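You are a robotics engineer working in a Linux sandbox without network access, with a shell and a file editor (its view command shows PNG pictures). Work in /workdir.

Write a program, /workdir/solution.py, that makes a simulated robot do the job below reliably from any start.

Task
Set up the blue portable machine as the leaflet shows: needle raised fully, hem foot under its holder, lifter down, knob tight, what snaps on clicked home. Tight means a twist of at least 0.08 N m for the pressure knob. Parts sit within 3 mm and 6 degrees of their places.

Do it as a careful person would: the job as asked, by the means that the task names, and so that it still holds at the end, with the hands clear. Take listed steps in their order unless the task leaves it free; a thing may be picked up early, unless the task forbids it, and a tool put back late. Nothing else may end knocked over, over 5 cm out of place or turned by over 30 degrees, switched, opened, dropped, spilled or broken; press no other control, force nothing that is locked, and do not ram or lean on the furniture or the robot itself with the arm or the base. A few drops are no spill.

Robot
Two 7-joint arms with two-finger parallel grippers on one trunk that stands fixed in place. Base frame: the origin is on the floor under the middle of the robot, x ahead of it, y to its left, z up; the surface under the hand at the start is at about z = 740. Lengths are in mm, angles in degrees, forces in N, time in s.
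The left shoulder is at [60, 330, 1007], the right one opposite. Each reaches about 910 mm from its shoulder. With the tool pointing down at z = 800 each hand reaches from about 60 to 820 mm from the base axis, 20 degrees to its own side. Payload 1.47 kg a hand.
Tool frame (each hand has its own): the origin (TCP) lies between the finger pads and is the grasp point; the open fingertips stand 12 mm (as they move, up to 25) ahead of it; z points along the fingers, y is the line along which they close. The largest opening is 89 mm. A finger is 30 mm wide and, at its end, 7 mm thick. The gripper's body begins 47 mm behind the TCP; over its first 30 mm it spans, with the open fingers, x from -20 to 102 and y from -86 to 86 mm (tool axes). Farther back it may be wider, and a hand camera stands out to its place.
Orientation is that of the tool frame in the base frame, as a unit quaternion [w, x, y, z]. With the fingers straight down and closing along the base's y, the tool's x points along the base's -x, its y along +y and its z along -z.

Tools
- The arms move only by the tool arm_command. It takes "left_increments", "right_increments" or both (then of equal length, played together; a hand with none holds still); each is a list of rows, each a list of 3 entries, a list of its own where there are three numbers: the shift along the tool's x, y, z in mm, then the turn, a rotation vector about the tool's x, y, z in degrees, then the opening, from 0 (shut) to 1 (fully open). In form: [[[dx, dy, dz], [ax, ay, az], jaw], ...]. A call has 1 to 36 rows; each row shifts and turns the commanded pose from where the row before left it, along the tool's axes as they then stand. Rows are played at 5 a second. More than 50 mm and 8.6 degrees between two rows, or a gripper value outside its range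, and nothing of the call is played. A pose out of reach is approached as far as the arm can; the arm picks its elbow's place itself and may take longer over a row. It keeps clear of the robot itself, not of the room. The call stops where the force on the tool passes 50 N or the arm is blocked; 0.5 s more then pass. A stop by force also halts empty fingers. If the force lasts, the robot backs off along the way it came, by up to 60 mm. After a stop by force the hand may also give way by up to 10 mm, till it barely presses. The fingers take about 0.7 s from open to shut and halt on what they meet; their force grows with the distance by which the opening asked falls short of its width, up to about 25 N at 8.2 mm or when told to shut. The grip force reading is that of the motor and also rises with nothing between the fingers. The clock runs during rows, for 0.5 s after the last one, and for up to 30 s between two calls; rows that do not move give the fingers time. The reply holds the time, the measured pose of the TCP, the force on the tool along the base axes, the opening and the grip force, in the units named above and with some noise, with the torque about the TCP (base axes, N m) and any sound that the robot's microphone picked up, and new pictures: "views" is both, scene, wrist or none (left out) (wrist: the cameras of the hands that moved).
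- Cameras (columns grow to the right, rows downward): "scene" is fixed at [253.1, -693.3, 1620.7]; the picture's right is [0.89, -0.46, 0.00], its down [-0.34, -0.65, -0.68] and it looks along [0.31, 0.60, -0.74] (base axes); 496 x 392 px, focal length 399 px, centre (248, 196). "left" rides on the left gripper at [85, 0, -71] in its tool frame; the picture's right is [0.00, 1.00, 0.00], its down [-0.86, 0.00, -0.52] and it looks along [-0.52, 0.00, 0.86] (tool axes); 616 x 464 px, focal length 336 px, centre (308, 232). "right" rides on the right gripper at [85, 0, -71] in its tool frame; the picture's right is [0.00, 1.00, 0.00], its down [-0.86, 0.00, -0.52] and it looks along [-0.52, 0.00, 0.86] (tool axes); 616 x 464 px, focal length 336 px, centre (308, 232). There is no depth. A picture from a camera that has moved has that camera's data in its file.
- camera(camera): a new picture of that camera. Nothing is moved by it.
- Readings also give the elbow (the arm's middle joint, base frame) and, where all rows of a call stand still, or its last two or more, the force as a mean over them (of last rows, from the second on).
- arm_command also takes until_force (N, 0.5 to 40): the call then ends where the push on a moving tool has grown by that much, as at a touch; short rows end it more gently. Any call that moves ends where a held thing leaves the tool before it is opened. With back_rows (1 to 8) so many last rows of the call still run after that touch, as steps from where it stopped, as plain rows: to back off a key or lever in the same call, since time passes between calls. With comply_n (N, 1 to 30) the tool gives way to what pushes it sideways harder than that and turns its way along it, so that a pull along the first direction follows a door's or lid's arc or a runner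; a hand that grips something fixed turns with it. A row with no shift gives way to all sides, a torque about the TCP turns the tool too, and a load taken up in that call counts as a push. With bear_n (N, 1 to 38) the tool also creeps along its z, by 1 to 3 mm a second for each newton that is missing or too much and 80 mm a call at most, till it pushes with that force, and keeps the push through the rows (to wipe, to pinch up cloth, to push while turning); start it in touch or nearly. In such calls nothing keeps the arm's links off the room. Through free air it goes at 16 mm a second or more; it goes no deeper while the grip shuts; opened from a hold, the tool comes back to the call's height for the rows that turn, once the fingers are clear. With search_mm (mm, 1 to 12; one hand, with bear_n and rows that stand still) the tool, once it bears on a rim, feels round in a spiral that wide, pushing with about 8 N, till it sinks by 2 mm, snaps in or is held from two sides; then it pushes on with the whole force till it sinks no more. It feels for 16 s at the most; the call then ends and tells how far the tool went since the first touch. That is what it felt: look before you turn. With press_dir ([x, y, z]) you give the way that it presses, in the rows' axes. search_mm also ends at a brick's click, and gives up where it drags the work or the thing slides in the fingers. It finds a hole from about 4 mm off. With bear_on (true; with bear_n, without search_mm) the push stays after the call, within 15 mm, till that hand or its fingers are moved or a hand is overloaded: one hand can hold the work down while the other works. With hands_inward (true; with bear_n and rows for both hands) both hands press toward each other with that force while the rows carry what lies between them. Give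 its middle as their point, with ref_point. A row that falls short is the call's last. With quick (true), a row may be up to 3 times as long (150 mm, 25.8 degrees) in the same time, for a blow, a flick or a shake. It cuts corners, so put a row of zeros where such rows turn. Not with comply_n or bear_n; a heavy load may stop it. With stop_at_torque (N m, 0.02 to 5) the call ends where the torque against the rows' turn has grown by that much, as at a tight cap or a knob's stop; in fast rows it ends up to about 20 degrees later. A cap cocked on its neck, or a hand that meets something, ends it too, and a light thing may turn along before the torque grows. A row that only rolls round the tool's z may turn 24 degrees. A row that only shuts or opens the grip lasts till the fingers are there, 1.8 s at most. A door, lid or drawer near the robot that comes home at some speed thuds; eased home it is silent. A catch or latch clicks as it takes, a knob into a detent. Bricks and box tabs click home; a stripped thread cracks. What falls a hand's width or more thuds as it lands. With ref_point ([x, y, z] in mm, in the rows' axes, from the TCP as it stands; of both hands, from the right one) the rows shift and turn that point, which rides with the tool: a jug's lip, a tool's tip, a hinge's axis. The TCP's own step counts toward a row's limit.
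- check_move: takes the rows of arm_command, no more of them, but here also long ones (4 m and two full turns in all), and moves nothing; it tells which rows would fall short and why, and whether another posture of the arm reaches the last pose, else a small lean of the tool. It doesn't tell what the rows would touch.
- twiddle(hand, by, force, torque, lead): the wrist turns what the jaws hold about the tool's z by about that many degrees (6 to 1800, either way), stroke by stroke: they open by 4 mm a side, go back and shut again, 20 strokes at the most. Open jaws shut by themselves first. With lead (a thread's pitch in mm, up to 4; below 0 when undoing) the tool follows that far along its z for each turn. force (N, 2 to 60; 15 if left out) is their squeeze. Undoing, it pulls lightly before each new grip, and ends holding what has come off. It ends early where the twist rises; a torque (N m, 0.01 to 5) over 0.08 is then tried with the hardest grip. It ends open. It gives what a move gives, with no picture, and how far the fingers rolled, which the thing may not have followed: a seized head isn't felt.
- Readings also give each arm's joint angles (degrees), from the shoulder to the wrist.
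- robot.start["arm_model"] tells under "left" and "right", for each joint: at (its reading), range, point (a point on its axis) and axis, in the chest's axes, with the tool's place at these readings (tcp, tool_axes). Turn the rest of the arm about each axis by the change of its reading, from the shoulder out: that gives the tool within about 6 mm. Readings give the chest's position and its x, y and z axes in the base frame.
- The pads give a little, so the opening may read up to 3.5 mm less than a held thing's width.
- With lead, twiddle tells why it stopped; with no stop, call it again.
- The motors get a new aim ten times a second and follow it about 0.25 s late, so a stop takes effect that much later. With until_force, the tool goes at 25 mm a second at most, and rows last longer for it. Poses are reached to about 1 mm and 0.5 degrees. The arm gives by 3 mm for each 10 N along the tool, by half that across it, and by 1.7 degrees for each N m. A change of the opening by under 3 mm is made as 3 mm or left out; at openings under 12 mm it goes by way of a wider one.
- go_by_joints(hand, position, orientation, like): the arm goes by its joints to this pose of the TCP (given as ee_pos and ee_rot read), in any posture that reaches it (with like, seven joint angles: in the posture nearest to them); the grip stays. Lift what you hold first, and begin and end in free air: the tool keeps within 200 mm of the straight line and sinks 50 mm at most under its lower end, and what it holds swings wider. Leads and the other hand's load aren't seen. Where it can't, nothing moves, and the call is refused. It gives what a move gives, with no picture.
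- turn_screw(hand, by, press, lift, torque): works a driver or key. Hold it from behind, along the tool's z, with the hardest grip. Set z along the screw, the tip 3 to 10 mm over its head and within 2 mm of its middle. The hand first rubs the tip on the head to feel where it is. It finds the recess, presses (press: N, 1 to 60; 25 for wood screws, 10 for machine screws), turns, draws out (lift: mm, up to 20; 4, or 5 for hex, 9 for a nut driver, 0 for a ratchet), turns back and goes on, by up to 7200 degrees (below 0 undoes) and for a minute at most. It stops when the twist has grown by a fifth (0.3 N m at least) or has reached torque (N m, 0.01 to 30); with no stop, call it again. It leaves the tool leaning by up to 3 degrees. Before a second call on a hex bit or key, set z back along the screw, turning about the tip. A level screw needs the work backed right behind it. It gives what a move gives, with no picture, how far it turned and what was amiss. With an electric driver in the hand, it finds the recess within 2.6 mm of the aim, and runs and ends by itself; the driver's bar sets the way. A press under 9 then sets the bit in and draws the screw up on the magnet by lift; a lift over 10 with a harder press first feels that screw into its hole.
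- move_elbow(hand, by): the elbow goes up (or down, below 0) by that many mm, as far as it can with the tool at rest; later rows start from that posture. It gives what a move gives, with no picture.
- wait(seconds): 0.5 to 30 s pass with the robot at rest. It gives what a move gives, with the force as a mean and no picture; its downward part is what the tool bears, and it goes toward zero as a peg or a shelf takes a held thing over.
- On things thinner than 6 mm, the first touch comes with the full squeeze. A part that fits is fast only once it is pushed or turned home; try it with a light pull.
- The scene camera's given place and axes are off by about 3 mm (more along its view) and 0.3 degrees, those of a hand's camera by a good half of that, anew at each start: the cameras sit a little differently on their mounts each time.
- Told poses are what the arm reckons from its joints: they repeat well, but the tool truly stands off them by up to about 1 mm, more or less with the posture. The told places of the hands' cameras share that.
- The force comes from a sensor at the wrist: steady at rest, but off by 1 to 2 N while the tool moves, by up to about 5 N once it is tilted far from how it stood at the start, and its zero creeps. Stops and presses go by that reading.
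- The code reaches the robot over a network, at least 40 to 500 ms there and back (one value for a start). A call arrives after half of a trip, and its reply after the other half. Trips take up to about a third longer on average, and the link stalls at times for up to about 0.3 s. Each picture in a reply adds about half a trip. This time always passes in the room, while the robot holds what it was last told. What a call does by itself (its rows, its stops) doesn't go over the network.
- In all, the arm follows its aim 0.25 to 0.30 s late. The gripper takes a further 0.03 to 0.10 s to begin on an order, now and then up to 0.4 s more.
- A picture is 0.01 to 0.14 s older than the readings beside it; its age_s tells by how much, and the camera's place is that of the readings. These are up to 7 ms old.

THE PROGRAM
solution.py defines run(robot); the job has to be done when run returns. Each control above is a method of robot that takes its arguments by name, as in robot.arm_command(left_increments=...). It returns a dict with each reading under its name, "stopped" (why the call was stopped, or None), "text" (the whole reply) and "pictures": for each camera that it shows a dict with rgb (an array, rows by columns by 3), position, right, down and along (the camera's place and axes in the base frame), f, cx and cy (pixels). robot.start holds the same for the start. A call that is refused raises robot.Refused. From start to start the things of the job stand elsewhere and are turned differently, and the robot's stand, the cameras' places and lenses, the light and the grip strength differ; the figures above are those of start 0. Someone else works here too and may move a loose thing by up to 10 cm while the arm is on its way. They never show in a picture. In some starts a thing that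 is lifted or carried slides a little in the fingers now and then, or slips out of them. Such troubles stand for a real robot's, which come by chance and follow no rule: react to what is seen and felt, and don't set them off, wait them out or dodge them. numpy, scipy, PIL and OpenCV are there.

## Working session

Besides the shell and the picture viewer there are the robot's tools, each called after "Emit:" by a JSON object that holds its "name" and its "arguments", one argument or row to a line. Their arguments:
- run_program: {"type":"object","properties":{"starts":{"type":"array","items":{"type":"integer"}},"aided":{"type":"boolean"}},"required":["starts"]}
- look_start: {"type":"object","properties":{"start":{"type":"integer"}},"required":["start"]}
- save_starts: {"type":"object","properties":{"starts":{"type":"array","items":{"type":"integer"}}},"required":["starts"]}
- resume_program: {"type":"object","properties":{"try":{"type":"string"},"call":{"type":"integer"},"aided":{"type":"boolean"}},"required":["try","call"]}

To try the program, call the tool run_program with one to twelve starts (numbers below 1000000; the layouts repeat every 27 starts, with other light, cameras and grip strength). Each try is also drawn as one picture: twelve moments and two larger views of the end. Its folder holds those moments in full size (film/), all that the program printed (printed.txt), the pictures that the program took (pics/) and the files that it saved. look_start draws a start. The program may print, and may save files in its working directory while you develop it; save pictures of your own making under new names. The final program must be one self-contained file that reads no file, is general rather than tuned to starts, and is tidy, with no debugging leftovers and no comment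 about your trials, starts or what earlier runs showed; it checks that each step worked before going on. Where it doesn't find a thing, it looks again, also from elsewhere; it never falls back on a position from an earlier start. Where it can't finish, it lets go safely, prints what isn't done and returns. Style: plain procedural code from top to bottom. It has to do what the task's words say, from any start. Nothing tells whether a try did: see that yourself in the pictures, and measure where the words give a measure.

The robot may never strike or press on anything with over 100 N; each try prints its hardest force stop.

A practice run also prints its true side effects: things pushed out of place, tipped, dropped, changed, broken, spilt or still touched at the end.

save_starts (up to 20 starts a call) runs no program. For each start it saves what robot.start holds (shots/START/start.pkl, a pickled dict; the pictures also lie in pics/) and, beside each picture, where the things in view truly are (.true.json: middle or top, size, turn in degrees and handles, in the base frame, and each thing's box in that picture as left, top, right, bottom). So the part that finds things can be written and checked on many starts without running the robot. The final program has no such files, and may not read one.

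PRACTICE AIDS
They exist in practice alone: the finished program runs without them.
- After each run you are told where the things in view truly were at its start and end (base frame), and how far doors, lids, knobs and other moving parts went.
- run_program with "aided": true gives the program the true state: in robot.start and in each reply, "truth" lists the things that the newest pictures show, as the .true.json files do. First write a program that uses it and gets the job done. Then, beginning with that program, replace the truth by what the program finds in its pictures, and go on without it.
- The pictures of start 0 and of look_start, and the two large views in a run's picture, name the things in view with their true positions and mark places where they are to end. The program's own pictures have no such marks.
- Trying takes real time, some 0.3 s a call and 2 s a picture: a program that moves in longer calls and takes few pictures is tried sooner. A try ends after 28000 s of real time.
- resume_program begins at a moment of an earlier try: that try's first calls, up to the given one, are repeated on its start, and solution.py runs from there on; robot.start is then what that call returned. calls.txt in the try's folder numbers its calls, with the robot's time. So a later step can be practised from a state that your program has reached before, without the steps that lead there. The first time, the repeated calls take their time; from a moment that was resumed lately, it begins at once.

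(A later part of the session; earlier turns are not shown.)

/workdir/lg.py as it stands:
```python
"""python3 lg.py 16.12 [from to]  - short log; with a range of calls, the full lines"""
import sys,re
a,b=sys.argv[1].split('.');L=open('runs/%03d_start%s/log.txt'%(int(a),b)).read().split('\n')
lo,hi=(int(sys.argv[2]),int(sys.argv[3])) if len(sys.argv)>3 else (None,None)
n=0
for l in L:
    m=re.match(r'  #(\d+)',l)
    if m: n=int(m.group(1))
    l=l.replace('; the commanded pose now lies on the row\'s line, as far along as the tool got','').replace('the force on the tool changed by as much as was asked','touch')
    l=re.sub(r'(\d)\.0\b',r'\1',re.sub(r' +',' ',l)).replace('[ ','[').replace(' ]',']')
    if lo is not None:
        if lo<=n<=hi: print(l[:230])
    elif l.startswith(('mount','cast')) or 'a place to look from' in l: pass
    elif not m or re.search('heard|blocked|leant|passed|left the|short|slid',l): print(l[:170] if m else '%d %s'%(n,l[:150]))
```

```bash
cd /workdir && python3 lg.py 45.45 650 772; ls runs/045_start45 | head -100 | tr '\n' ' '; cat tmp/m.py; python3 lg.py 45.57 598 720 | cut -c1-260
```

```text
 #650 t1066 r [649. -208.5 1115.9] F [0.4 -2.4 -0.9] tz 0.01 w 36.8 
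begin_at the place of the yellow reel 0.1s ('right', 'cost 46', 'head 22 lean 40', [15, -3, -5, 112, 15, 32, -22])
 #651 t1067 r [649.2 -208. 1116.4] F [0.6 -2.8 -0.5] tz 0.01 w 36.8 
 #652 P75 picture right w 36.8
inspect [0.9 0.2 1.5 0. 0.5 -0.] 0.97
fitted yellow reel [0.9 0.2 1.5 0. 0.5 -0.] clicks 4
===== fit left spool cap call 652 t 1067 cpu 70
 #653 t1070 r [560.7 -225.7 1156.2] F [0.7 -2.3 -0.7] tz 0.01 w 36.8 travel 
 OTHER POSTURE [14, -21, -4, 124, 11, 38, -19] [-12, 5, 2, 153, 1, -17, -1] [-5, 5, -6, 153, -2, -18, 2]
 #654 t1072 r [548.7 -414.3 867.6] F [0.8 -1.2 -0.6] tz 0.02 w 36.8 
 OTHER POSTURE [-5, 5, -6, 153, -2, -18, 2] [-11, 24, 1, 134, 2, -17, -2] [-9, 24, -2, 134, -5, -17, 4]
 #655 t1073 r [637.8 -430.5 828.3] F [0.4 -1.3 0.2] tz 0.01 w 36.8 
 #656 t1075 r [637.3 -430.2 828.5] F [0.7 -1.5 -0.5] tz 0.02 w 88.5 
begin_at the left spool cap 0.3s ('right', 'cost 21', 'head -9 lean 39', [-9, 24, -2, 134, -4, -17, 4])
 #657 t1076 r [637.4 -430.2 828.5] F [0.7 -1.6 -0.5] tz 0.02 w 88.5 
 #658 P76 picture right w 88.5
notice 0.9s cap(700,-441,748|0 0.91) cap(686,-379,744|0 0.76)
locate cap [701.9 -442. 744. -0. -0. -0.] 0.83 
 #659 t1079 r [697.1 -441.5 798.2] F [0.5 -1.4 -0.4] tz 0.02 w 26.5 
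 #660 t1080 r [697. -441.6 798.3] F [0.6 -1.6 -0.5] tz 0.02 w 26.5 
 #661 P77 picture right w 26.5
locate cap [702.3 -442.1 744. -0. 0. -0.] 0.72 
 #662 t1081 r [697.1 -441.7 798.4] F [1.1 -1.2 -0.1] tz 0.02 w 26.5 
 #663 t1083 r [697.6 -440.7 777.4] F [0.5 -1.5 -0.4] tz 0.01 w 26.5 until_force=6 
 #664 t1084 r [697.4 -440.6 777.2] F [0.9 -1.5 -0.1] tz 0.02 w 26.5 
 #665 t1085 r [697.4 -440.7 777.4] F [1. -1.6 0.] tz 0.02 w 26.5 
 #666 t1086 r [697.3 -441.9 777.4] F [0.6 -1.6 -0.6] tz 0.03 w 26.5 
 #667 t1087 r [697.8 -441.9 777.2] F [0.5 -1.6 -0.7] tz 0.03 w 26.5 
 #668 t1088 r [697.3 -440.1 777.5] F [0.6 -1.4 -0.6] tz 0.03 w 26.5 
 #669 t1090 r [697.4 -440.1 777.7] F [0.9 -1.6 0.2] tz 0.02 w 14.8 
 #670 t1092 r [697.6 -441.4 798.] F [0.8 -1.5 -0.4] tz 0.02 w 14.8 
 #671 t1093 r [697.1 -441.7 821.8] F [0.9 -1.6 -0.2] tz 0.02 w 14.8 
 #672 t1095 r [638.1 -431.4 972.9] F [0.7 -1.6 -0.2] tz 0.03 w 14.8 travel 
 OTHER POSTURE [-19, 4, 9, 131, -2, 6, 1] [5, 3, 2, 111, -12, 28, 18] [-8, 3, 14, 111, -13, 28, 20]
 #673 t1096 r [680.2 -267.1 1076.7] F [1. -1.8 -0.3] tz 0.02 w 14.8 
 #674 t1098 r [646.9 -130.6 1197.4] F [0.4 -1.9 -0.4] tz 0.02 w 14.8 
 #675 t1099 r [646.8 -130.6 1107.9] F [0.7 -1.9 -0.4] tz 0.02 w 14.5 
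begin_at the place of the left spool cap 0.6s ('right', 'cost 17', 'head -2 lean 40', [23, 2, -1, 106, -27, 37, 42])
 #676 t1100 r [646.8 -130.6 1107.] F [0.4 -1.9 -0.3] tz 0.02 w 14.5 
 #677 P78 picture right w 14.5
held moved [0.1 -0.1 0.1 0. 0. -0.] 0.84
marks [0.1 0.3 0.8 0.2] 0.77 M [642.2 -15. 740.8] 0.48
 #678 t1102 r [695. -132.8 1099.3] F [0.6 -1.7 -0.5] tz 0.02 w 14.5 
 #679 t1103 r [694.7 -132.8 1099.4] F [0.8 -1.7 -0.3] tz 0.02 w 14.5 
 #680 P79 picture right w 14.5
held moved [0. -0.1 0.2 0. 0. -0.] 0.84
 #681 t1104 r [694.8 -132.7 1099.3] F [0.7 -1.9 -0.6] tz 0.02 w 14.5 
 #682 t1106 r [694.3 -132.6 1090.5] F [0.6 -1.9 -0.3] tz 0.02 w 14.5 until_force=6 
 #683 t1107 r [694.5 -132.7 1090.3] F [0.6 -1.9 -0.4] tz 0.01 w 14.5 
 height 18
 #684 t1109 r [694.7 -132.5 1073.9] F [0.5 -2.3 3.5] tz -0.00 w 14.5 until_force=6 
 #685 t1110 r [694.6 -132.6 1074.] F [0.5 -2.2 0.8] tz 0.01 w 14.5 
 height 1.7
 #686 t1112 r [694.6 -133. 1072.6] F [0.2 -3.9 11.7] tz -0.06 w 14.5 until_force=18 heard: snap
 #687 t1114 r [695. -132.8 1072.7] F [3.4 -2.1 0.2] tz -0.08 w 14.5 
 height 0.4
 #688 t1115 r [693.5 -133. 1072.8] F [0.6 -1.8 -0.3] tz 0.02 w 20.8 
 #689 t1116 r [693.8 -132.3 1099.7] F [0.5 -2. -0.6] tz 0.03 w 20.8 
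 #690 t1118 r [647.1 -131.1 1106.8] F [0.6 -2.3 -0.5] tz 0.03 w 20.8 
begin_at the place of the left spool cap 0.1s ('right', 'cost 13', 'head -2 lean 40', [28, 2, -6, 106, -26, 37, 41])
 #691 t1119 r [647.6 -131.1 1107.2] F [0.9 -1.9 -0.3] tz 0.03 w 20.8 
 #692 P80 picture right w 20.8
inspect [-0.5 -0.5 3.9 -0.2 -0.2 0.] 0.75
 #693 t1121 r [695.5 -132.9 1098.5] F [0.9 -2. -0.3] tz 0.02 w 15.5 
 #694 t1123 r [695.1 -132.8 1072.4] F [0.6 -2.1 1.8] tz 0.02 w 15.5 until_force=5 
 #695 t1126 r [694.6 -132.8 1072.] F [-4.1 -4. 18.8] tz -0.04 w 15.5 until_force=28 
 #696 t1128 r [695.2 -132.6 1072.4] F [1. -2. 3.2] tz 0.01 w 15.5 
 #697 t1129 r [695.5 -132.9 1095.9] F [0.5 -1.8 -0.2] tz 0.03 w 15.5 
 #698 t1131 r [646.2 -131. 1106.9] F [0.7 -1.9 -0.6] tz 0.02 w 20.8 
pressed 28
begin_at the place of the left spool cap 0.1s ('right', 'cost 13', 'head -2 lean 40', [28, 2, -5, 107, -27, 37, 42])
 #699 t1132 r [646.7 -131.1 1107.2] F [0.6 -2. -0.5] tz 0.02 w 20.8 
 #700 P81 picture right w 20.8
inspect [-0.9 -0. 5.2 -0.3 0.1 0.] 0.76
 #701 t1134 r [695.7 -132.5 1098.4] F [0.6 -1.8 -0.2] tz 0.02 w 15.5 
 #702 t1136 r [695.2 -132.8 1072.3] F [0.7 -2.2 2.5] tz 0.01 w 15.5 until_force=5 
 #703 t1140 r [694.5 -132.9 1071.8] F [-4.7 -4.1 23.3] tz -0.06 w 15.5 until_force=36 
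 #704 t1141 r [694.4 -133.1 1072.3] F [2.8 -1.6 2.2] tz 0.02 w 15.5 
 #705 t1142 r [695.3 -132.5 1096.5] F [0.8 -1.7 -0.7] tz 0.01 w 15.5 
 #706 t1144 r [646.4 -130.1 1107.2] F [0.7 -2.1 -0.7] tz 0.02 w 20.8 
pressed 36
begin_at the place of the left spool cap 0.1s ('right', 'cost 13', 'head -2 lean 40', [27, 3, -5, 106, -27, 37, 42])
 #707 t1145 r [646.6 -130.6 1107.3] F [0.7 -2. -0.4] tz 0.03 w 20.8 
 #708 P82 picture right w 20.8
inspect [-0.4 -0.1 3.7 -0.1 -0.1 0.] 0.75
NOT FITTED left spool cap [-0.4 -0.1 3.7 -0.1 -0.1 0.] clicks 5
!! Trying again: the left spool cap is not quite in its place
 #709 t1147 r [439.5 -313.3 1130.] F [0.6 -1.6 -0.2] tz 0.01 w 20.8 travel 
 #710 t1149 l [555.8 38.7 1135.5] F [-0.1 0.3 0.2] tz -0.01 w 88.8 travel 
begin_at a place to look from 0.1s ('left', 'cost 86', 'head -14 lean 31', [5, -4, 28, 104, -10, 49, 22])
 #711 t1150 l [555.7 39. 1135.5] F [-0.1 0.4 0.2] tz -0.01 w 88.8 
 #712 P83 picture left w 88.8
machine [642.32, -5.2, 740, -0.19]
 #713 t1152 l [439.4 313.1 1129.6] F [-0.3 0.3 0.] tz -0.01 w 88.8 travel 
 #714 t1154 r [644.6 -123. 1107.5] F [1. -1.6 -0.2] tz 0.03 w 20.8 travel 
begin_at the place of the left spool cap 0.1s ('right', 'cost 54', 'head -2 lean 40', [25, 3, -2, 106, -27, 37, 42])
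 #715 t1156 r [645.2 -122.2 1107.1] F [0.8 -1.6 -0.3] tz 0.03 w 20.8 
 #716 P84 picture right w 20.8
inspect the left spool cap does not show in its place 0.22
!! Trying again: the left spool cap does not show in its place
 #717 t1159 r [555.4 29.4 1135.3] F [1.1 -1.9 -0.7] tz 0.02 w 20.8 travel 
begin_at a place to look from 0.1s ('right', 'cost 95', 'head 0 lean 31', [44, 8, -2, 89, -24, 61, 50])
 #718 t1162 r [554.4 30.3 1135.3] F [0.9 -1.8 -0.3] tz 0.02 w 88.5 
 #719 t1163 r [554.4 30.2 1135.4] F [0.9 -1.9 -0.4] tz 0.02 w 88.5 
 #720 P85 picture right w 88.5
 #721 t1166 r [632. -119. 1175.8] F [0.6 -2.7 -0.7] tz 0.01 w 88.5 travel 
begin_at a place to look from 0.1s ('right', 'cost 106', 'head 45 lean 31', [11, 6, 4, 86, 16, 61, -34])
 #722 t1167 r [632. -118.9 1175.8] F [0.5 -2.7 -0.6] tz 0.01 w 88.5 
 #723 P86 picture right w 88.5
machine [643.99, -8.8, 740, -0.07]
 #724 t1171 r [720.5 -177.3 1193.7] F [-0.7 -4.2 -0.6] tz 0.01 w 88.5 travel 
 #725 t1173 r [563.3 -354. 973.4] F [0.9 -1.2 -0.1] tz 0.02 w 88.5 
 #726 t1175 r [622.7 -356.8 822.7] F [0.8 -1.2 0.] tz 0.02 w 88.5 
 #727 t1176 r [622.7 -357. 823.] F [0.7 -1.4 -0.3] tz 0.03 w 88.5 
begin_at the left spool cap 0.4s ('right', 'cost 42', 'head -19 lean 40', [9, 26, 4, 127, 69, -23, -42])
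 #728 t1177 r [622.7 -357. 822.9] F [0.8 -1.2 -0.2] tz 0.03 w 88.5 
 #729 P87 picture right w 88.5
notice 1.2s cap(684,-378,748|0 0.89)
locate cap [685.7 -379.3 744. -0. -0. -0.] 0.76 
 #730 t1181 r [681.8 -377.7 799.] F [0.7 -1.4 -0.1] tz 0.01 w 26.5 
 #731 t1182 r [681.8 -377.7 799.2] F [0.6 -1.4 -0.2] tz 0.02 w 26.5 
 #732 P88 picture right w 26.5
locate cap [686.1 -379.2 744. -0. 0. -0.] 0.80 
 #733 t1183 r [681.6 -377.7 799.] F [0.9 -1.3 -0.3] tz 0.02 w 26.5 
 #734 t1185 r [681.1 -377.6 777.1] F [0.5 -1. -0.2] tz 0.03 w 26.5 until_force=6 
 #735 t1186 r [681.3 -377.5 777.6] F [0.6 -1.5 -0.1] tz 0.03 w 14.8 
 #736 t1188 r [681.4 -377.1 799.5] F [0.6 -1.5 -0.4] tz 0.01 w 14.8 
 #737 t1189 r [680.7 -377.8 821.8] F [0.7 -1.1 -0.2] tz 0.01 w 14.8 
 #738 t1192 r [661.9 -390.3 879.2] F [1. -0.7 -0.4] tz 0.03 w 14.8 travel 
 #739 t1193 r [614. -379.5 1012.7] F [0.7 -1.2 -0.5] tz 0.03 w 14.8 
 #740 t1195 r [511.3 -364.7 1130.] F [0.9 -1.2 -0.4] tz 0.03 w 14.8 
 #741 t1196 r [515.3 -351.8 930.5] F [0.7 -0.9 -0.6] tz 0.02 w 14.8 
 #742 t1198 r [479.5 -265.2 845.4] F [0.4 -1.4 -0.6] tz -0.01 w 14.8 
 #743 t1200 r [458.3 -161.5 895.1] F [-0.1 -2.4 -0.8] tz -0.03 w 14.8 
 #744 t1201 r [430.7 -96.7 1020.4] F [-0.4 -2.9 -1.3] tz -0.03 w 14.8 
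 OTHER POSTURE [35, -17, -17, 133, 38, 57, -61] [8, 3, 4, 106, 27, 37, -42] [17, 3, -5, 106, 28, 37, -43]
 #745 t1203 r [658.8 -159.4 1107.2] F [0.4 -3.2 -0.8] tz 0.00 w 14.8 
begin_at the place of the left spool cap 0.7s ('right', 'cost 27', 'head 37 lean 40', [17, 3, -5, 106, 28, 37, -43])
 #746 t1204 r [658.4 -159.3 1107.2] F [0.6 -3.2 -0.9] tz 0.01 w 14.8 
 #747 P89 picture right w 14.8
held moved [-0. -0. -0.1 0. 0.1 0.] 0.84
marks [0. -5.7 0.6 0.] 0.65 M [643.9 -14.5 740.6] -0.03
 #748 t1206 r [696.6 -136.6 1098.7] F [0.2 -3.1 -0.8] tz 0.01 w 14.8 
 #749 t1207 r [696.5 -136.9 1098.8] F [0.1 -3.1 -0.8] tz 0.01 w 14.8 
 #750 P90 picture right w 14.8
held moved [-0.1 -0. -0.1 0. 0.1 0.] 0.84
 #751 t1208 r [696.3 -135.4 1099.9] F [0.4 -3. -0.8] tz 0.00 w 14.8 
 #752 t1209 r [696.4 -136.8 1089.6] F [0.5 -3. -0.8] tz 0.00 w 14.8 until_force=6 
 #753 t1210 r [697.4 -136. 1090.5] F [0.5 -3.1 -0.9] tz 0.00 w 14.8 
 #754 t1212 r [695.6 -136.1 1090.3] F [0.5 -2.9 -0.9] tz 0.02 w 14.8 
 #755 t1213 r [697.2 -136.1 1090.8] F [0.2 -3. -0.8] tz 0.01 w 14.8 
 #756 t1214 r [695.6 -136.1 1090.5] F [0.3 -2.9 -0.9] tz 0.01 w 14.8 
 #757 t1215 r [697.2 -136. 1090.6] F [0.2 -3. -0.8] tz 0.01 w 14.8 
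 height 18.2
 #758 t1217 r [696.9 -136.1 1087.3] F [0.2 -3.2 0.1] tz -0.00 w 14.8 until_force=6 stopped in row 5 (right hand): touch
 height 14.9
 #759 t1234 r [697.9 -135.2 1086.2] F [-0.1 -6.1 7.1] tz -0.06 w 14.8 bear_n=10 search_mm=4 the right tool went since the first touch: [0.8, 1, -1]
 #760 t1236 r [697.7 -134. 1086.3] F [-0.2 -4.9 2.1] tz -0.02 w 14.8 bear_n=1 
 height 13.9
 #761 t1237 r [697.5 -134.2 1086.3] F [-0.2 -5.2 0.] tz -0.01 w 14.8 until_force=6 stopped in row 4 (right hand): touch
 height 13.9
 #762 t1250 r [691. -130.5 1086.8] F [-0.8 -6.8 8.9] tz -0.05 w 14.8 bear_n=10 search_mm=4 the right tool went since the first touch: [-6.4, 3.2, 0.3] | heard: pop, pop
 #763 t1252 r [691.4 -129.3 1087.1] F [0.6 -5.4 2.3] tz -0.03 w 14.8 bear_n=1 
 height 14.7
 #764 t1253 r [691.1 -129.5 1087.7] F [0.5 -4. 1.5] tz -0.01 w 14.8 until_force=6 stopped in row 4 (right hand): touch
 height 15.3
 #765 t1257 r [693.1 -134.4 1086.4] F [2.6 -7.5 0.3] tz -0.08 w 14.8 until_force=18 heard: snap, snap | stopped in row 14 (right hand): touch
 height 14
 #766 t1258 r [693. -134.3 1086.3] F [0.5 -2.9 -0.4] tz 0.01 w 20.8 
 #767 t1260 r [691.2 -128.6 1099.] F [0.7 -3.1 -0.7] tz 0.01 w 20.8 
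 #768 t1261 r [692.7 -134.8 1099.2] F [0.4 -3.4 -0.6] tz 0.02 w 20.8 until_force=6 
 #769 t1262 r [658.5 -165.8 1107.9] F [0.6 -3.3 -0.4] tz 0.01 w 20.8 
begin_at the place of the left spool cap 0.1s ('right', 'cost 52', 'head 37 lean 39', [14, 3, -3, 106, 28, 37, -43])
 #770 t1263 r [658.8 -165.3 1107.7] F [0.6 -3.2 -0.6] tz 0.01 w 20.8 
 #771 P91 picture right w 20.8
inspect [0. -0.5 -1.3 0.1 -0.2 0.] 0.46
fitted left spool cap [0. -0.5 -1.3 0.1 -0.2 0.] clicks 7
===== fit right spool cap call 771 t 1263 cpu 78
 #772 t1266 r [439.7 -314. 1130.4] F [0.5 -2.2 -0.6] tz 0.03 w 20.8 travel 
calls.txt dbg_007_loc.jpg dbg_008_loc.jpg dbg_009_held.jpg dbg_009_marks.jpg dbg_010_held.jpg dbg_011_insp.jpg dbg_012_loc.jpg dbg_013_loc.jpg dbg_014_held.jpg dbg_014_marks.jpg dbg_015_held.jpg dbg_016_insp.jpg dbg_017_loc.jpg dbg_018_loc.jpg dbg_019_held.jpg dbg_020_loc.jpg dbg_021_loc.jpg dbg_022_held.jpg dbg_022_marks.jpg dbg_023_held.jpg dbg_024_insp.jpg dbg_025_insp.jpg dbg_026_loc.jpg dbg_027_loc.jpg dbg_028_held.jpg dbg_028_marks.jpg dbg_029_held.jpg dbg_030_insp.jpg dbg_030_marks.jpg dbg_031_insp.jpg dbg_032_loc.jpg dbg_033_loc.jpg dbg_034_held.jpg dbg_034_marks.jpg dbg_035_held.jpg dbg_036_insp.jpg dbg_037_loc.jpg dbg_038_loc.jpg dbg_040_loc.jpg dbg_041_loc.jpg dbg_042_held.jpg dbg_042_marks.jpg dbg_043_held.jpg dbg_044_insp.jpg dbg_045_insp.jpg dbg_046_loc.jpg dbg_047_loc.jpg dbg_048_held.jpg dbg_048_marks.jpg dbg_049_held.jpg dbg_050_insp.jpg dbg_051_loc.jpg dbg_052_loc.jpg dbg_053_held.jpg dbg_053_marks.jpg dbg_054_held.jpg dbg_055_insp.jpg dbg_056_loc.jpg dbg_057_loc.jpg dbg_058_held.jpg dbg_058_marks.jpg dbg_059_held.jpg dbg_060_insp.jpg dbg_061_loc.jpg dbg_062_loc.jpg dbg_063_held.jpg dbg_063_marks.jpg dbg_064_held.jpg dbg_065_insp.jpg dbg_066_loc.jpg dbg_067_loc.jpg dbg_068_held.jpg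 dbg_068_marks.jpg dbg_069_held.jpg dbg_070_insp.jpg dbg_071_loc.jpg dbg_072_loc.jpg dbg_073_held.jpg dbg_073_marks.jpg dbg_074_held.jpg dbg_075_insp.jpg dbg_076_loc.jpg dbg_077_loc.jpg dbg_078_held.jpg dbg_078_marks.jpg dbg_079_held.jpg dbg_080_insp.jpg dbg_081_insp.jpg dbg_082_insp.jpg dbg_084_insp.jpg dbg_087_loc.jpg dbg_088_loc.jpg dbg_089_held.jpg dbg_089_marks.jpg dbg_090_held.jpg dbg_091_insp.jpg film film.png log.txt import sys,cv2,numpy as np,glob
sys.path.insert(0,'/workdir')
from geo import tile
fs=[]
for a in sys.argv[2:]:
    r,pat=a.split(':'); x,y=r.split('.')
    for p in pat.split(','):
        fs+=sorted(glob.glob('/workdir/runs/%03d_start%s/dbg_%s*.jpg'%(int(x),y,p)))
ims=[cv2.imread(f) for f in fs]
n=int(sys.argv[1]); 
while len(ims)%n: ims.append(np.zeros_like(ims[0]))
cv2.imwrite('/workdir/tmp/o.png',np.vstack([np.hstack(ims[i:i+n]) for i in range(0,len(ims),n)]))
print(len(fs))
 #598 t948 r [695.7 -38. 1093.9] F [0.2 0.1 -0.3] tz -0.01 w 36.7 
 #599 t949 r [650.7 -58.3 1101.1] F [0.1 -0.1 -0.2] tz -0.01 w 36.7 
begin_at the place of the right felt 0.1s ('right', 'cost 5', 'head 24 lean 40', [12, 7, 13, 104, -4, 29, 2])
 #600 t950 r [651. -58. 1101.5] F [0.3 -0.1 -0.1] tz -0.00 w 36.7 
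 #601 P66 picture right w 36.7
inspect [0.3 0.1 0.4 0.1 -0. -0.] 0.97
fitted right felt [0.3 0.1 0.4 0.1 -0. -0.] clicks 4
===== fit red reel call 601 t 950 cpu 94
 #602 t953 r [439.7 -313.7 1129.7] F [0.2 0.3 -0.8] tz 0.00 w 36.7 travel 
 #603 t954 l [563.9 406. 975.] F [-0.2 1. 0.3] tz -0.00 w 36.7 travel 
begin_at a place to look from 0.1s ('left', 'cost 66', 'head 0 lean 31', [-1, -9, -8, 138, 10, 21, -18])
 #604 t956 l [564.1 405.8 975.5] F [-0.3 1.1 0.5] tz -0.01 w 88.8 
 #605 t956 l [564.2 405.8 975.5] F [-0.3 1.5 0.4] tz -0.01 w 88.8 
 #606 P67 picture left w 88.8
notice 3.8s foot(527,424,757|-7 0.71)
 #607 t962 l [439.4 313.4 1129.9] F [-0.4 1.1 0.3] tz -0.01 w 88.8 travel 
 #608 t964 r [608.5 -253.3 975.3] F [0.1 0.1 -0.5] tz 0.00 w 36.7 travel 
begin_at a place to look from 0.1s ('right', 'cost 68', 'head 0 lean 31', [3, -1, 6, 129, -12, 22, 18])
 #609 t965 r [608.4 -253.5 975.6] F [0. 0.1 -0.5] tz 0.01 w 88.3 
 #610 t966 r [608.4 -253.5 975.6] F [0.1 0.1 -0.4] tz 0.01 w 88.3 
 #611 P68 picture right w 88.3
notice 3.7s cap(544,-288,750|0 0.90) reel(602,-271,744|0 0.88 yellow) cap(522,-226,744|0 0.77)
 #612 t971 r [439.9 -313.8 1130.3] F [0. -0.1 -0.3] tz 0.00 w 88.3 travel 
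 #613 t973 l [415.8 114.6 975.4] F [0.2 1.1 0.5] tz -0.01 w 88.8 travel 
begin_at a place to look from 0.1s ('left', 'cost 62', 'head 0 lean 31', [38, -26, -1, 150, -34, 35, 61])
 #614 t974 l [416.1 115.1 975.7] F [0.1 0.8 0.6] tz -0.01 w 88.8 
 #615 P69 picture left w 88.8
notice 3.6s 
 #616 t980 l [749.6 137.7 1095.] F [-0.5 1. 0.1] tz -0.01 w 88.8 travel 
begin_at a place to look from 0.0s ('left', 'cost 91', 'head 0 lean 39', [17, 21, 1, 85, -20, 37, 30])
 #617 t981 l [749.5 137.2 1095.3] F [-0.2 0.9 0.3] tz -0.01 w 88.8 
 #618 P70 picture left w 88.8
notice 2.5s 
 #619 t985 l [440. 313.9 1130.5] F [-0.3 1.4 0.7] tz -0.00 w 88.8 travel 
 #620 t988 r [750.6 -122.4 1095.5] F [0. 0. -0.7] tz -0.00 w 88.3 travel 
begin_at a place to look from 0.1s ('right', 'cost 92', 'head 0 lean 39', [20, 22, -0, 82, -20, 39, 31])
 #621 t988 r [751.3 -122.7 1095.5] F [0.1 0.2 -0.4] tz 0.00 w 88.3 
 #622 P71 picture right w 88.3
notice 2.3s reel(602,-270,744|0 0.93 yellow)
 #623 t993 r [440. -313.4 1129.2] F [0. 0.2 -0.6] tz -0.01 w 88.3 travel 
 #624 t995 l [545.7 390.9 1200.] F [-0.4 0.7 0.4] tz 0.00 w 88.8 travel 
 #625 t998 l [393.6 405. 975.1] F [-0.1 1.1 0.8] tz -0.01 w 88.8 
begin_at a place to look from 0.2s ('left', 'cost 79', 'head 0 lean 31', [-38, -22, 8, 139, -151, -39, 132])
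 #626 t998 l [394. 404.8 975.2] F [-0.2 1. 0.5] tz -0.01 w 88.8 
 #627 P72 picture left w 88.8
notice 3.7s foot(527,424,755|-9 0.82)
 #628 t1005 l [544.1 393.5 1199.9] F [0. 0.6 0.5] tz 0.01 w 88.8 travel 
 #629 t1007 l [439.8 313.5 1129.4] F [-0.3 0.9 0.9] tz -0.01 w 88.8 
 #630 t1009 r [544.3 -177.6 1200.7] F [-0.2 0.5 0.2] tz -0.01 w 88.3 travel 
 #631 t1012 r [397.9 -185. 975.5] F [-0.2 0.3 -0.5] tz 0.01 w 88.3 
begin_at a place to look from 0.2s ('right', 'cost 74', 'head 0 lean 31', [45, -14, -3, 133, 147, -41, -117])
 #632 t1012 r [398.3 -184.9 975.7] F [-0.2 0.3 -0.5] tz 0.01 w 88.3 
 #633 P73 picture right w 88.3
notice 3.7s cap(520,-226,750|0 0.91) reel(601,-271,744|0 0.90 yellow) cap(539,-287,748|0 0.86)
 #634 t1019 r [543.9 -175.6 1200.4] F [0.1 0.4 0.3] tz -0.01 w 88.3 travel 
 #635 t1021 r [439.9 -314. 1130.3] F [0. 0.1 -0.3] tz 0.01 w 88.3 
 #636 t1024 l [663.4 535.5 975.9] F [-0.4 0.5 0.2] tz -0.01 w 88.8 travel 
begin_at a place to look from 0.1s ('left', 'cost 80', 'head 0 lean 31', [-15, 15, -6, 108, 24, 30, -38])
 #637 t1025 l [663.9 536.6 975.9] F [-0.3 0.7 0.2] tz -0.01 w 88.8 
 #638 P74 picture left w 88.8
notice 4.3s foot(526,424,754|-7 0.72)
 #639 t1032 l [439.8 313. 1129.9] F [-0.5 0.9 0.8] tz -0.01 w 88.8 travel 
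 #640 t1034 r [738.3 -342.9 975.3] F [-0.1 0.2 -0.7] tz 0.00 w 88.3 travel 
begin_at a place to look from 0.1s ('right', 'cost 79', 'head 0 lean 31', [0, 21, -2, 100, 2, 28, -3])
 #641 t1034 r [738.3 -343.1 975.7] F [-0.1 0.1 -0.4] tz 0.00 w 88.3 
 #642 P75 picture right w 88.3
notice 4.6s reel(602,-271,744|0 0.92 yellow)
 #643 t1041 r [488.6 -424.2 975.8] F [-0.1 0. -0.8] tz 0.00 w 88.3 travel 
begin_at a place to look from 0.1s ('right', 'cost 64', 'head 0 lean 31', [-10, -24, -4, 151, 14, 23, -26])
 #644 t1042 r [489.3 -424.5 975.7] F [0.2 0.2 -0.6] tz 0.00 w 88.3 
 #645 P76 picture right w 88.3
notice 4.9s reel(601,-272,744|0 0.89 yellow) cap(541,-289,744|0 0.81) cap(522,-229,746|0 0.80) cap(585,-198,743|0 0.48) post(689,-632,749|0 0.42)
 #646 t1049 r [440. -312.8 1130.7] F [-0.1 0. -0.6] tz 0.01 w 88.3 travel 
 #647 t1050 l [572.1 152.7 1045.] F [-0.4 1.2 0.4] tz -0.01 w 88.8 travel 
 #648 t1052 l [580.2 145.6 887.7] F [-0.7 1. 0.8] tz -0.01 w 88.8 
begin_at a place to look from 0.1s ('left', 'cost 77', 'head 0 lean 51', [36, 19, 1, 137, 56, -36, -25])
 #649 t1053 l [580.5 146.1 887.8] F [-0.1 0.8 0.7] tz -0.00 w 88.8 
 #650 P77 picture left w 88.8
notice 0.5s 
 #651 t1055 l [581. 146.2 928.9] F [-1. 0.9 0.4] tz -0.01 w 88.8 travel 
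 #652 t1056 l [573.5 -4.3 906.3] F [-1.1 0.5 0.] tz -0.00 w 88.8 
begin_at a place to look from 0.2s ('left', 'cost 92', 'head 0 lean 51', [60, 34, -8, 103, 102, -36, -62])
 #653 t1057 l [573.7 -3.9 906.4] F [-0.4 1.4 0.3] tz -0.00 w 88.8 
 #654 P78 picture left w 88.8
notice 0.3s 
 #655 t1059 l [498.7 45.4 946.6] F [-0.9 0.8 0.6] tz 0.00 w 88.8 travel 
 #656 t1061 l [598.4 -104.7 1070.2] F [-0.4 1.1 0.5] tz 0.01 w 88.8 
 #657 t1063 l [661.2 87.3 1103.] F [-0.6 1. 0.3] tz -0.01 w 88.8 
begin_at a place to look from 0.2s ('left', 'cost 79', 'head 0 lean 31', [23, 12, 3, 90, -18, 50, 34])
 #658 t1064 l [661. 86.7 1102.9] F [-0.6 0.8 0.6] tz -0.02 w 88.8 
 #659 P79 picture left w 88.8
notice 0.3s 
 #660 t1066 l [439.8 313.3 1129.8] F [-0.3 0.9 0.7] tz -0.01 w 88.8 travel 
 #661 t1069 r [662.1 -34.8 1103.4] F [-0.1 0. -0.7] tz 0.01 w 88.3 travel 
begin_at a place to look from 0.1s ('right', 'cost 76', 'head 0 lean 31', [31, 18, -1, 82, -19, 54, 38])
 #662 t1071 r [661.8 -33.2 1102.7] F [-0.4 -0.1 -0.5] tz -0.01 w 88.3 
 #663 P80 picture right w 88.3
notice 0.4s 
 #664 t1073 r [439.8 -313.6 1129.5] F [0. -0.3 -0.7] tz 0.01 w 88.3 travel 
 #665 t1075 l [640.2 229.4 877.] F [-0.7 1.2 0.8] tz -0.01 w 88.8 travel 
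begin_at a place to look from 0.1s ('left', 'cost 96', 'head -29 lean 31', [10, 16, 0, 123, 41, 16, -57])
 #666 t1076 l [640. 229.2 877.8] F [-0.1 1. 0.7] tz -0.00 w 88.8 
 #667 P81 picture left w 88.8
notice 0.3s 
 #668 t1078 l [603.5 457.1 915.8] F [-0.7 0.6 0.7] tz -0.01 w 88.8 travel 
begin_at a place to look from 0.1s ('left', 'cost 78', 'head 0 lean 31', [-6, 6, -7, 131, 29, 15, -39])
 #669 t1079 l [604.5 456.1 915.8] F [-0.7 0.9 0.7] tz -0.01 w 88.8 
 #670 P82 picture left w 88.8
notice 5.6s foot(528,425,759|-8 0.78)
 #671 t1086 l [440.1 313.8 1130.2] F [-0.1 1.3 0.8] tz -0.01 w 88.8 travel 
 #672 t1088 r [649.4 -212.4 915.] F [-0.3 -0.1 -0.5] tz 0.01 w 88.3 travel 
begin_at a place to look from 0.1s ('right', 'cost 91', 'head 15 lean 31', [10, 13, 1, 124, 7, 13, -10])
 #673 t1089 r [649.4 -212.6 916.1] F [-0.2 0.1 -0.4] tz 0.00 w 88.3 
 #674 P83 picture right w 88.3
notice 5.5s reel(602,-271,744|0 0.81 yellow) cap(542,-288,745|0 0.80) cap(526,-226,748|0 0.79)
 #675 t1097 r [439.5 -313.3 1130.] F [0. 0.1 -0.6] tz 0.01 w 88.3 travel 
 #676 t1099 l [457.3 155.8 915.3] F [-0.4 1.1 1.1] tz -0.01 w 88.8 travel 
begin_at a place to look from 0.2s ('left', 'cost 73', 'head 15 lean 31', [33, -14, -3, 148, -47, 31, 82])
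 #677 t1100 l [457.1 156. 915.5] F [-0.2 1.3 1.] tz -0.01 w 88.8 
 #678 P84 picture left w 88.8
notice 5.3s 
 #679 t1106 l [457. 155.8 955.3] F [0. 0.3 0.2] tz -0.01 w 88.8 travel 
 #680 t1108 l [799. 186.9 1036.] F [-0.1 1. 0.6] tz -0.00 w 88.8 
begin_at a place to look from 0.1s ('left', 'cost 94', 'head 0 lean 39', [12, 30, 0, 82, -16, 30, 23])
 #681 t1109 l [798.6 187.3 1036.5] F [-0.2 1.1 0.6] tz -0.01 w 88.8 
 #682 P85 picture left w 88.8
notice 4.1s 
 #683 t1116 l [439.7 313.6 1130.] F [-0.6 1. 0.3] tz -0.01 w 88.8 travel 
 #684 t1118 r [799.8 -72.2 1035.7] F [-0.1 0.5 -0.7] tz -0.01 w 88.3 travel 
begin_at a place to look from 0.1s ('right', 'cost 98', 'head 0 lean 39', [23, 39, -1, 67, -21, 39, 34])
 #685 t1119 r [799.9 -72.4 1036.2] F [-0.1 0.5 -0.4] tz -0.00 w 88.3 
 #686 P86 picture right w 88.3
notice 3.6s 
 #687 t1125 r [439.9 -314. 1129.9] F [0. 0.2 -0.5] tz 0.01 w 88.3 travel 
 #688 t1128 l [560.1 446.7 1141.6] F [-0.1 1.3 0.4] tz -0.00 w 88.8 travel 
 #689 t1130 l [433.9 455. 915.2] F [-0.7 1.4 0.5] tz -0.01 w 88.8 
begin_at a place to look from 0.2s ('left', 'cost 76', 'head 0 lean 31', [-41, -6, 5, 136, -141, -30, 113])
 #690 t1131 l [434.3 455. 915.3] F [-0.4 0.8 0.9] tz -0.01 w 88.8 
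 #691 P87 picture left w 88.8
notice 5.2s foot(527,424,755|-8 0.89)
 #692 t1138 l [560. 448.3 1141.2] F [-0.2 0.9 0.3] tz -0.01 w 88.8 travel 
 #693 t1140 l [439.6 312.5 1130.] F [-0.5 1. 0.6] tz -0.01 w 88.8 
 #694 t1143 r [438.7 -125.5 915.3] F [-0.2 0.4 -1.] tz -0.01 w 88.3 travel 
begin_at a place to look from 0.1s ('right', 'cost 70', 'head -14 lean 31', [35, -13, 1, 147, -45, 34, 86])
 #695 t1144 r [438.3 -125.6 915.8] F [-0.1 0.5 -0.8] tz -0.01 w 88.3 
 #696 P88 picture right w 88.3
notice 5.2s cap(521,-224,750|0 0.91) cap(539,-286,748|0 0.80) reel(601,-271,744|0 0.66 yellow)
 #697 t1151 r [439.6 -313.6 1130.7] F [-0.1 0.2 -0.8] tz -0.01 w 88.3 travel 
 #698 t1154 l [704.5 578. 915.2] F [-0.7 0.9 0.2] tz -0.01 w 88.8 travel 
begin_at a place to look from 0.1s ('left', 'cost 90', 'head 15 lean 31', [-21, 28, -0, 101, 10, 21, -14])
 #699 t1154 l [704.4 577.7 915.6] F [-0.5 0.7 0.6] tz -0.01 w 88.8 
 #700 P89 picture left w 88.8
notice 5.7s 
 #701 t1162 l [439.4 313.6 1129.8] F [-0.4 0.8 -0.5] tz -0.01 w 88.8 travel 
 #702 t1165 r [753.1 -276.5 907.5] F [-0.3 0.5 -1.1] tz -0.00 w 88.3 travel 
begin_at a place to look from 0.1s ('right', 'cost 101', 'head -14 lean 39', [4, 29, 0, 102, -50, 17, 63])
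 #703 t1166 r [752.9 -276.6 907.9] F [-0.2 0.3 -1.] tz -0.00 w 88.3 
 #704 P90 picture right w 88.3
notice 5.7s 
 #705 t1175 r [530. -383.5 915.8] F [0. 0. -0.5] tz 0.00 w 88.3 travel 
begin_at a place to look from 0.2s ('right', 'cost 78', 'head 15 lean 31', [-8, -8, 1, 146, 39, 18, -56])
 #706 t1176 r [530.3 -383.4 915.9] F [-0.1 -0.1 -0.5] tz 0.01 w 88.3 
 #707 P91 picture right w 88.3
notice 5.6s reel(602,-271,744|0 0.95 yellow) cap(523,-228,746|0 0.85) cap(541,-289,744|0 0.79)
!! Trying again: the red reel is not to be seen
 #708 t1184 r [439.6 -313.3 1129.7] F [-0.2 0.2 -0.4] tz 0.01 w 88.3 travel 
 #709 t1186 l [565.7 396.6 976.3] F [-0.9 0.7 0.8] tz -0.02 w 88.8 travel 
begin_at a place to look from 0.1s ('left', 'cost 78', 'head 15 lean 31', [-5, -9, -2, 138, -12, 21, 18])
 #710 t1186 l [565.4 396.6 976.] F [-0.4 0.8 0.5] tz -0.02 w 88.8 
 #711 P92 picture left w 88.8
notice 4.3s foot(528,424,759|-9 0.75)
 #712 t1193 l [440.2 313.4 1129.8] F [-0.3 0.5 0.3] tz -0.01 w 88.8 travel 
 #713 t1195 r [612.9 -235.6 975.8] F [-0.4 0.1 -0.9] tz -0.01 w 88.3 travel 
begin_at a place to look from 0.1s ('right', 'cost 93', 'head -29 lean 31', [8, 4, 8, 119, -36, 40, 70])
 #714 t1196 r [612.9 -235.7 975.9] F [-0.4 0.3 -0.9] tz -0.01 w 88.3 
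 #715 P93 picture right w 88.3
notice 4.4s reel(601,-271,743|0 0.91 yellow) cap(543,-288,749|0 0.88) cap(522,-227,744|0 0.74)
 #716 t1202 r [439.6 -313.4 1130.4] F [-0.6 0.6 -0.5] tz -0.00 w 88.3 travel 
 #717 t1204 l [415.5 114.9 976.] F [-0.4 0.9 0.5] tz -0.01 w 88.8 travel 
begin_at a place to look from 0.1s ('left', 'cost 64', 'head 0 lean 31', [38, -26, -1, 150, -34, 36, 61])
 #718 t1205 l [416.1 115.4 976.] F [-0.4 1. 0.6] tz -0.01 w 88.8 
 #719 P94 picture left w 88.8
notice 4.4s 
 #720 t1212 l [753.2 113.4 1095.4] F [-0.4 0.5 0.5] tz -0.01 w 88.8 travel 
begin_at a place to look from 0.1s ('left', 'cost 110', 'head 15 lean 39', [28, 28, -7, 73, -27, 50, 50])
```

```bash
cd /workdir && python3 tmp/m.py 4 45.45:078_marks,079_held,080_insp,081_insp,082_insp,084_insp,075_insp,091_insp && cp tmp/o.png tmp/o1.png; cat tmp/t22.py; ls runs/045_start57/pics | head; python3 tmp/t22.py 1 45.57:68 45.57:76 45.57:83 45.57:88; python3 lg.py 45.57 | grep -n "notice" | head -20 | cut -c1-420
```

```text
8
exec(open('tmp/footpics.py').read())
import sys
ims=[]
for a in sys.argv[2:]:
    r,k=a.split(':'); p=pic(r,int(k)); ims.append(show(p,[],r=None,s=float(sys.argv[1]),text=a))
sheet(ims,3)
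000_left.json
000_left.png
000_right.json
000_right.png
000_scene.json
000_scene.png
005_left.json
005_left.png
010_right.json
010_right.png
3:11 notice 7.0s bobbin(579,346,743|0 1.00 red) bobbin(520,356,743|0 0.99 ) extension(522,60,739|-88 0.97) reel(583,-207,744|0 0.97 red) reel(602,-269,744|
4:15 notice 5.1s bobbin(579,343,744|0 1.00 red) bobbin(521,354,744|0 1.00 ) extension(521,59,740|-88 0.96) knob(628,318,743|0 0.64)
5:19 notice 4.7s post(641,-191,745|0 0.95) cap(544,-288,750|0 0.90) reel(584,-208,744|0 0.89 red) reel(602,-271,743|0 0.89 yellow) felt(481,-307,747|0 0.85
6:23 notice 4.4s bobbin(580,344,744|0 1.00 red) bobbin(521,355,744|0 0.98 ) case(602,411,749|0 0.88) foot(527,424,759|-9 0.77) knob(628,319,744|0 0.64)
9:27 notice 1.1s bobbin(520,355,743|0 0.99 ) bobbin(579,344,744|0 0.99 red) case(602,411,743|0 0.91) knob(627,318,744|0 0.66)
24:58 notice 0.9s bobbin(521,354,744|0 1.00 ) bobbin(579,344,744|0 1.00 red) knob(628,318,744|0 0.69)
38:95 notice 4.5s bobbin(521,354,744|0 0.97 ) foot(528,424,759|-8 0.79) knob(628,319,744|0 0.62)
39:99 notice 4.8s post(641,-191,745|0 0.94) reel(583,-208,744|0 0.89 red) cap(544,-288,750|0 0.89) reel(602,-270,744|0 0.86 yellow) felt(481,-307,749|0 0.85
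40:103 notice 4.8s bobbin(521,353,744|0 0.99 ) extension(521,59,740|-88 0.96) knob(628,318,743|0 0.64)
41:106 notice 3.0s cover(844,74,742|-51 0.71) post(807,356,747|0 0.45)
43:113 notice 1.7s cover(844,74,740|-51 0.86)
49:145 notice 1.6s cover(422,13,740|39 0.87)
69:193 notice 1.2s extension(521,59,740|-88 0.96)
89:245 notice 0.9s bobbin(520,355,743|0 0.98 ) knob(627,318,744|0 0.68)
108:290 notice 0.9s knob(627,318,746|0 0.68)
136:439 notice 0.8s post(640,-191,747|0 0.99) reel(583,-208,743|0 0.90 red) cap(525,-225,751|0 0.85) reel(602,-270,745|0 0.78 yellow) cap(542,-288,745|0 0.77)
151:476 notice 1.1s post(655,-239,746|0 0.99) reel(602,-271,743|0 0.93 yellow)
153:482 notice 1.0s post(655,-239,746|0 0.99) cap(544,-287,750|0 0.92) reel(602,-270,743|0 0.88 yellow) cap(523,-226,743|0 0.80)
172:530 notice 1.1s felt(482,-309,749|0 0.88) felt(463,-246,749|0 0.86) cap(519,-228,748|0 0.82) cap(537,-288,748|0 0.75)
187:568 notice 1.1s felt(482,-307,750|0 0.93) cap(522,-228,745|0 0.90) cap(541,-289,744|0 0.87)
```

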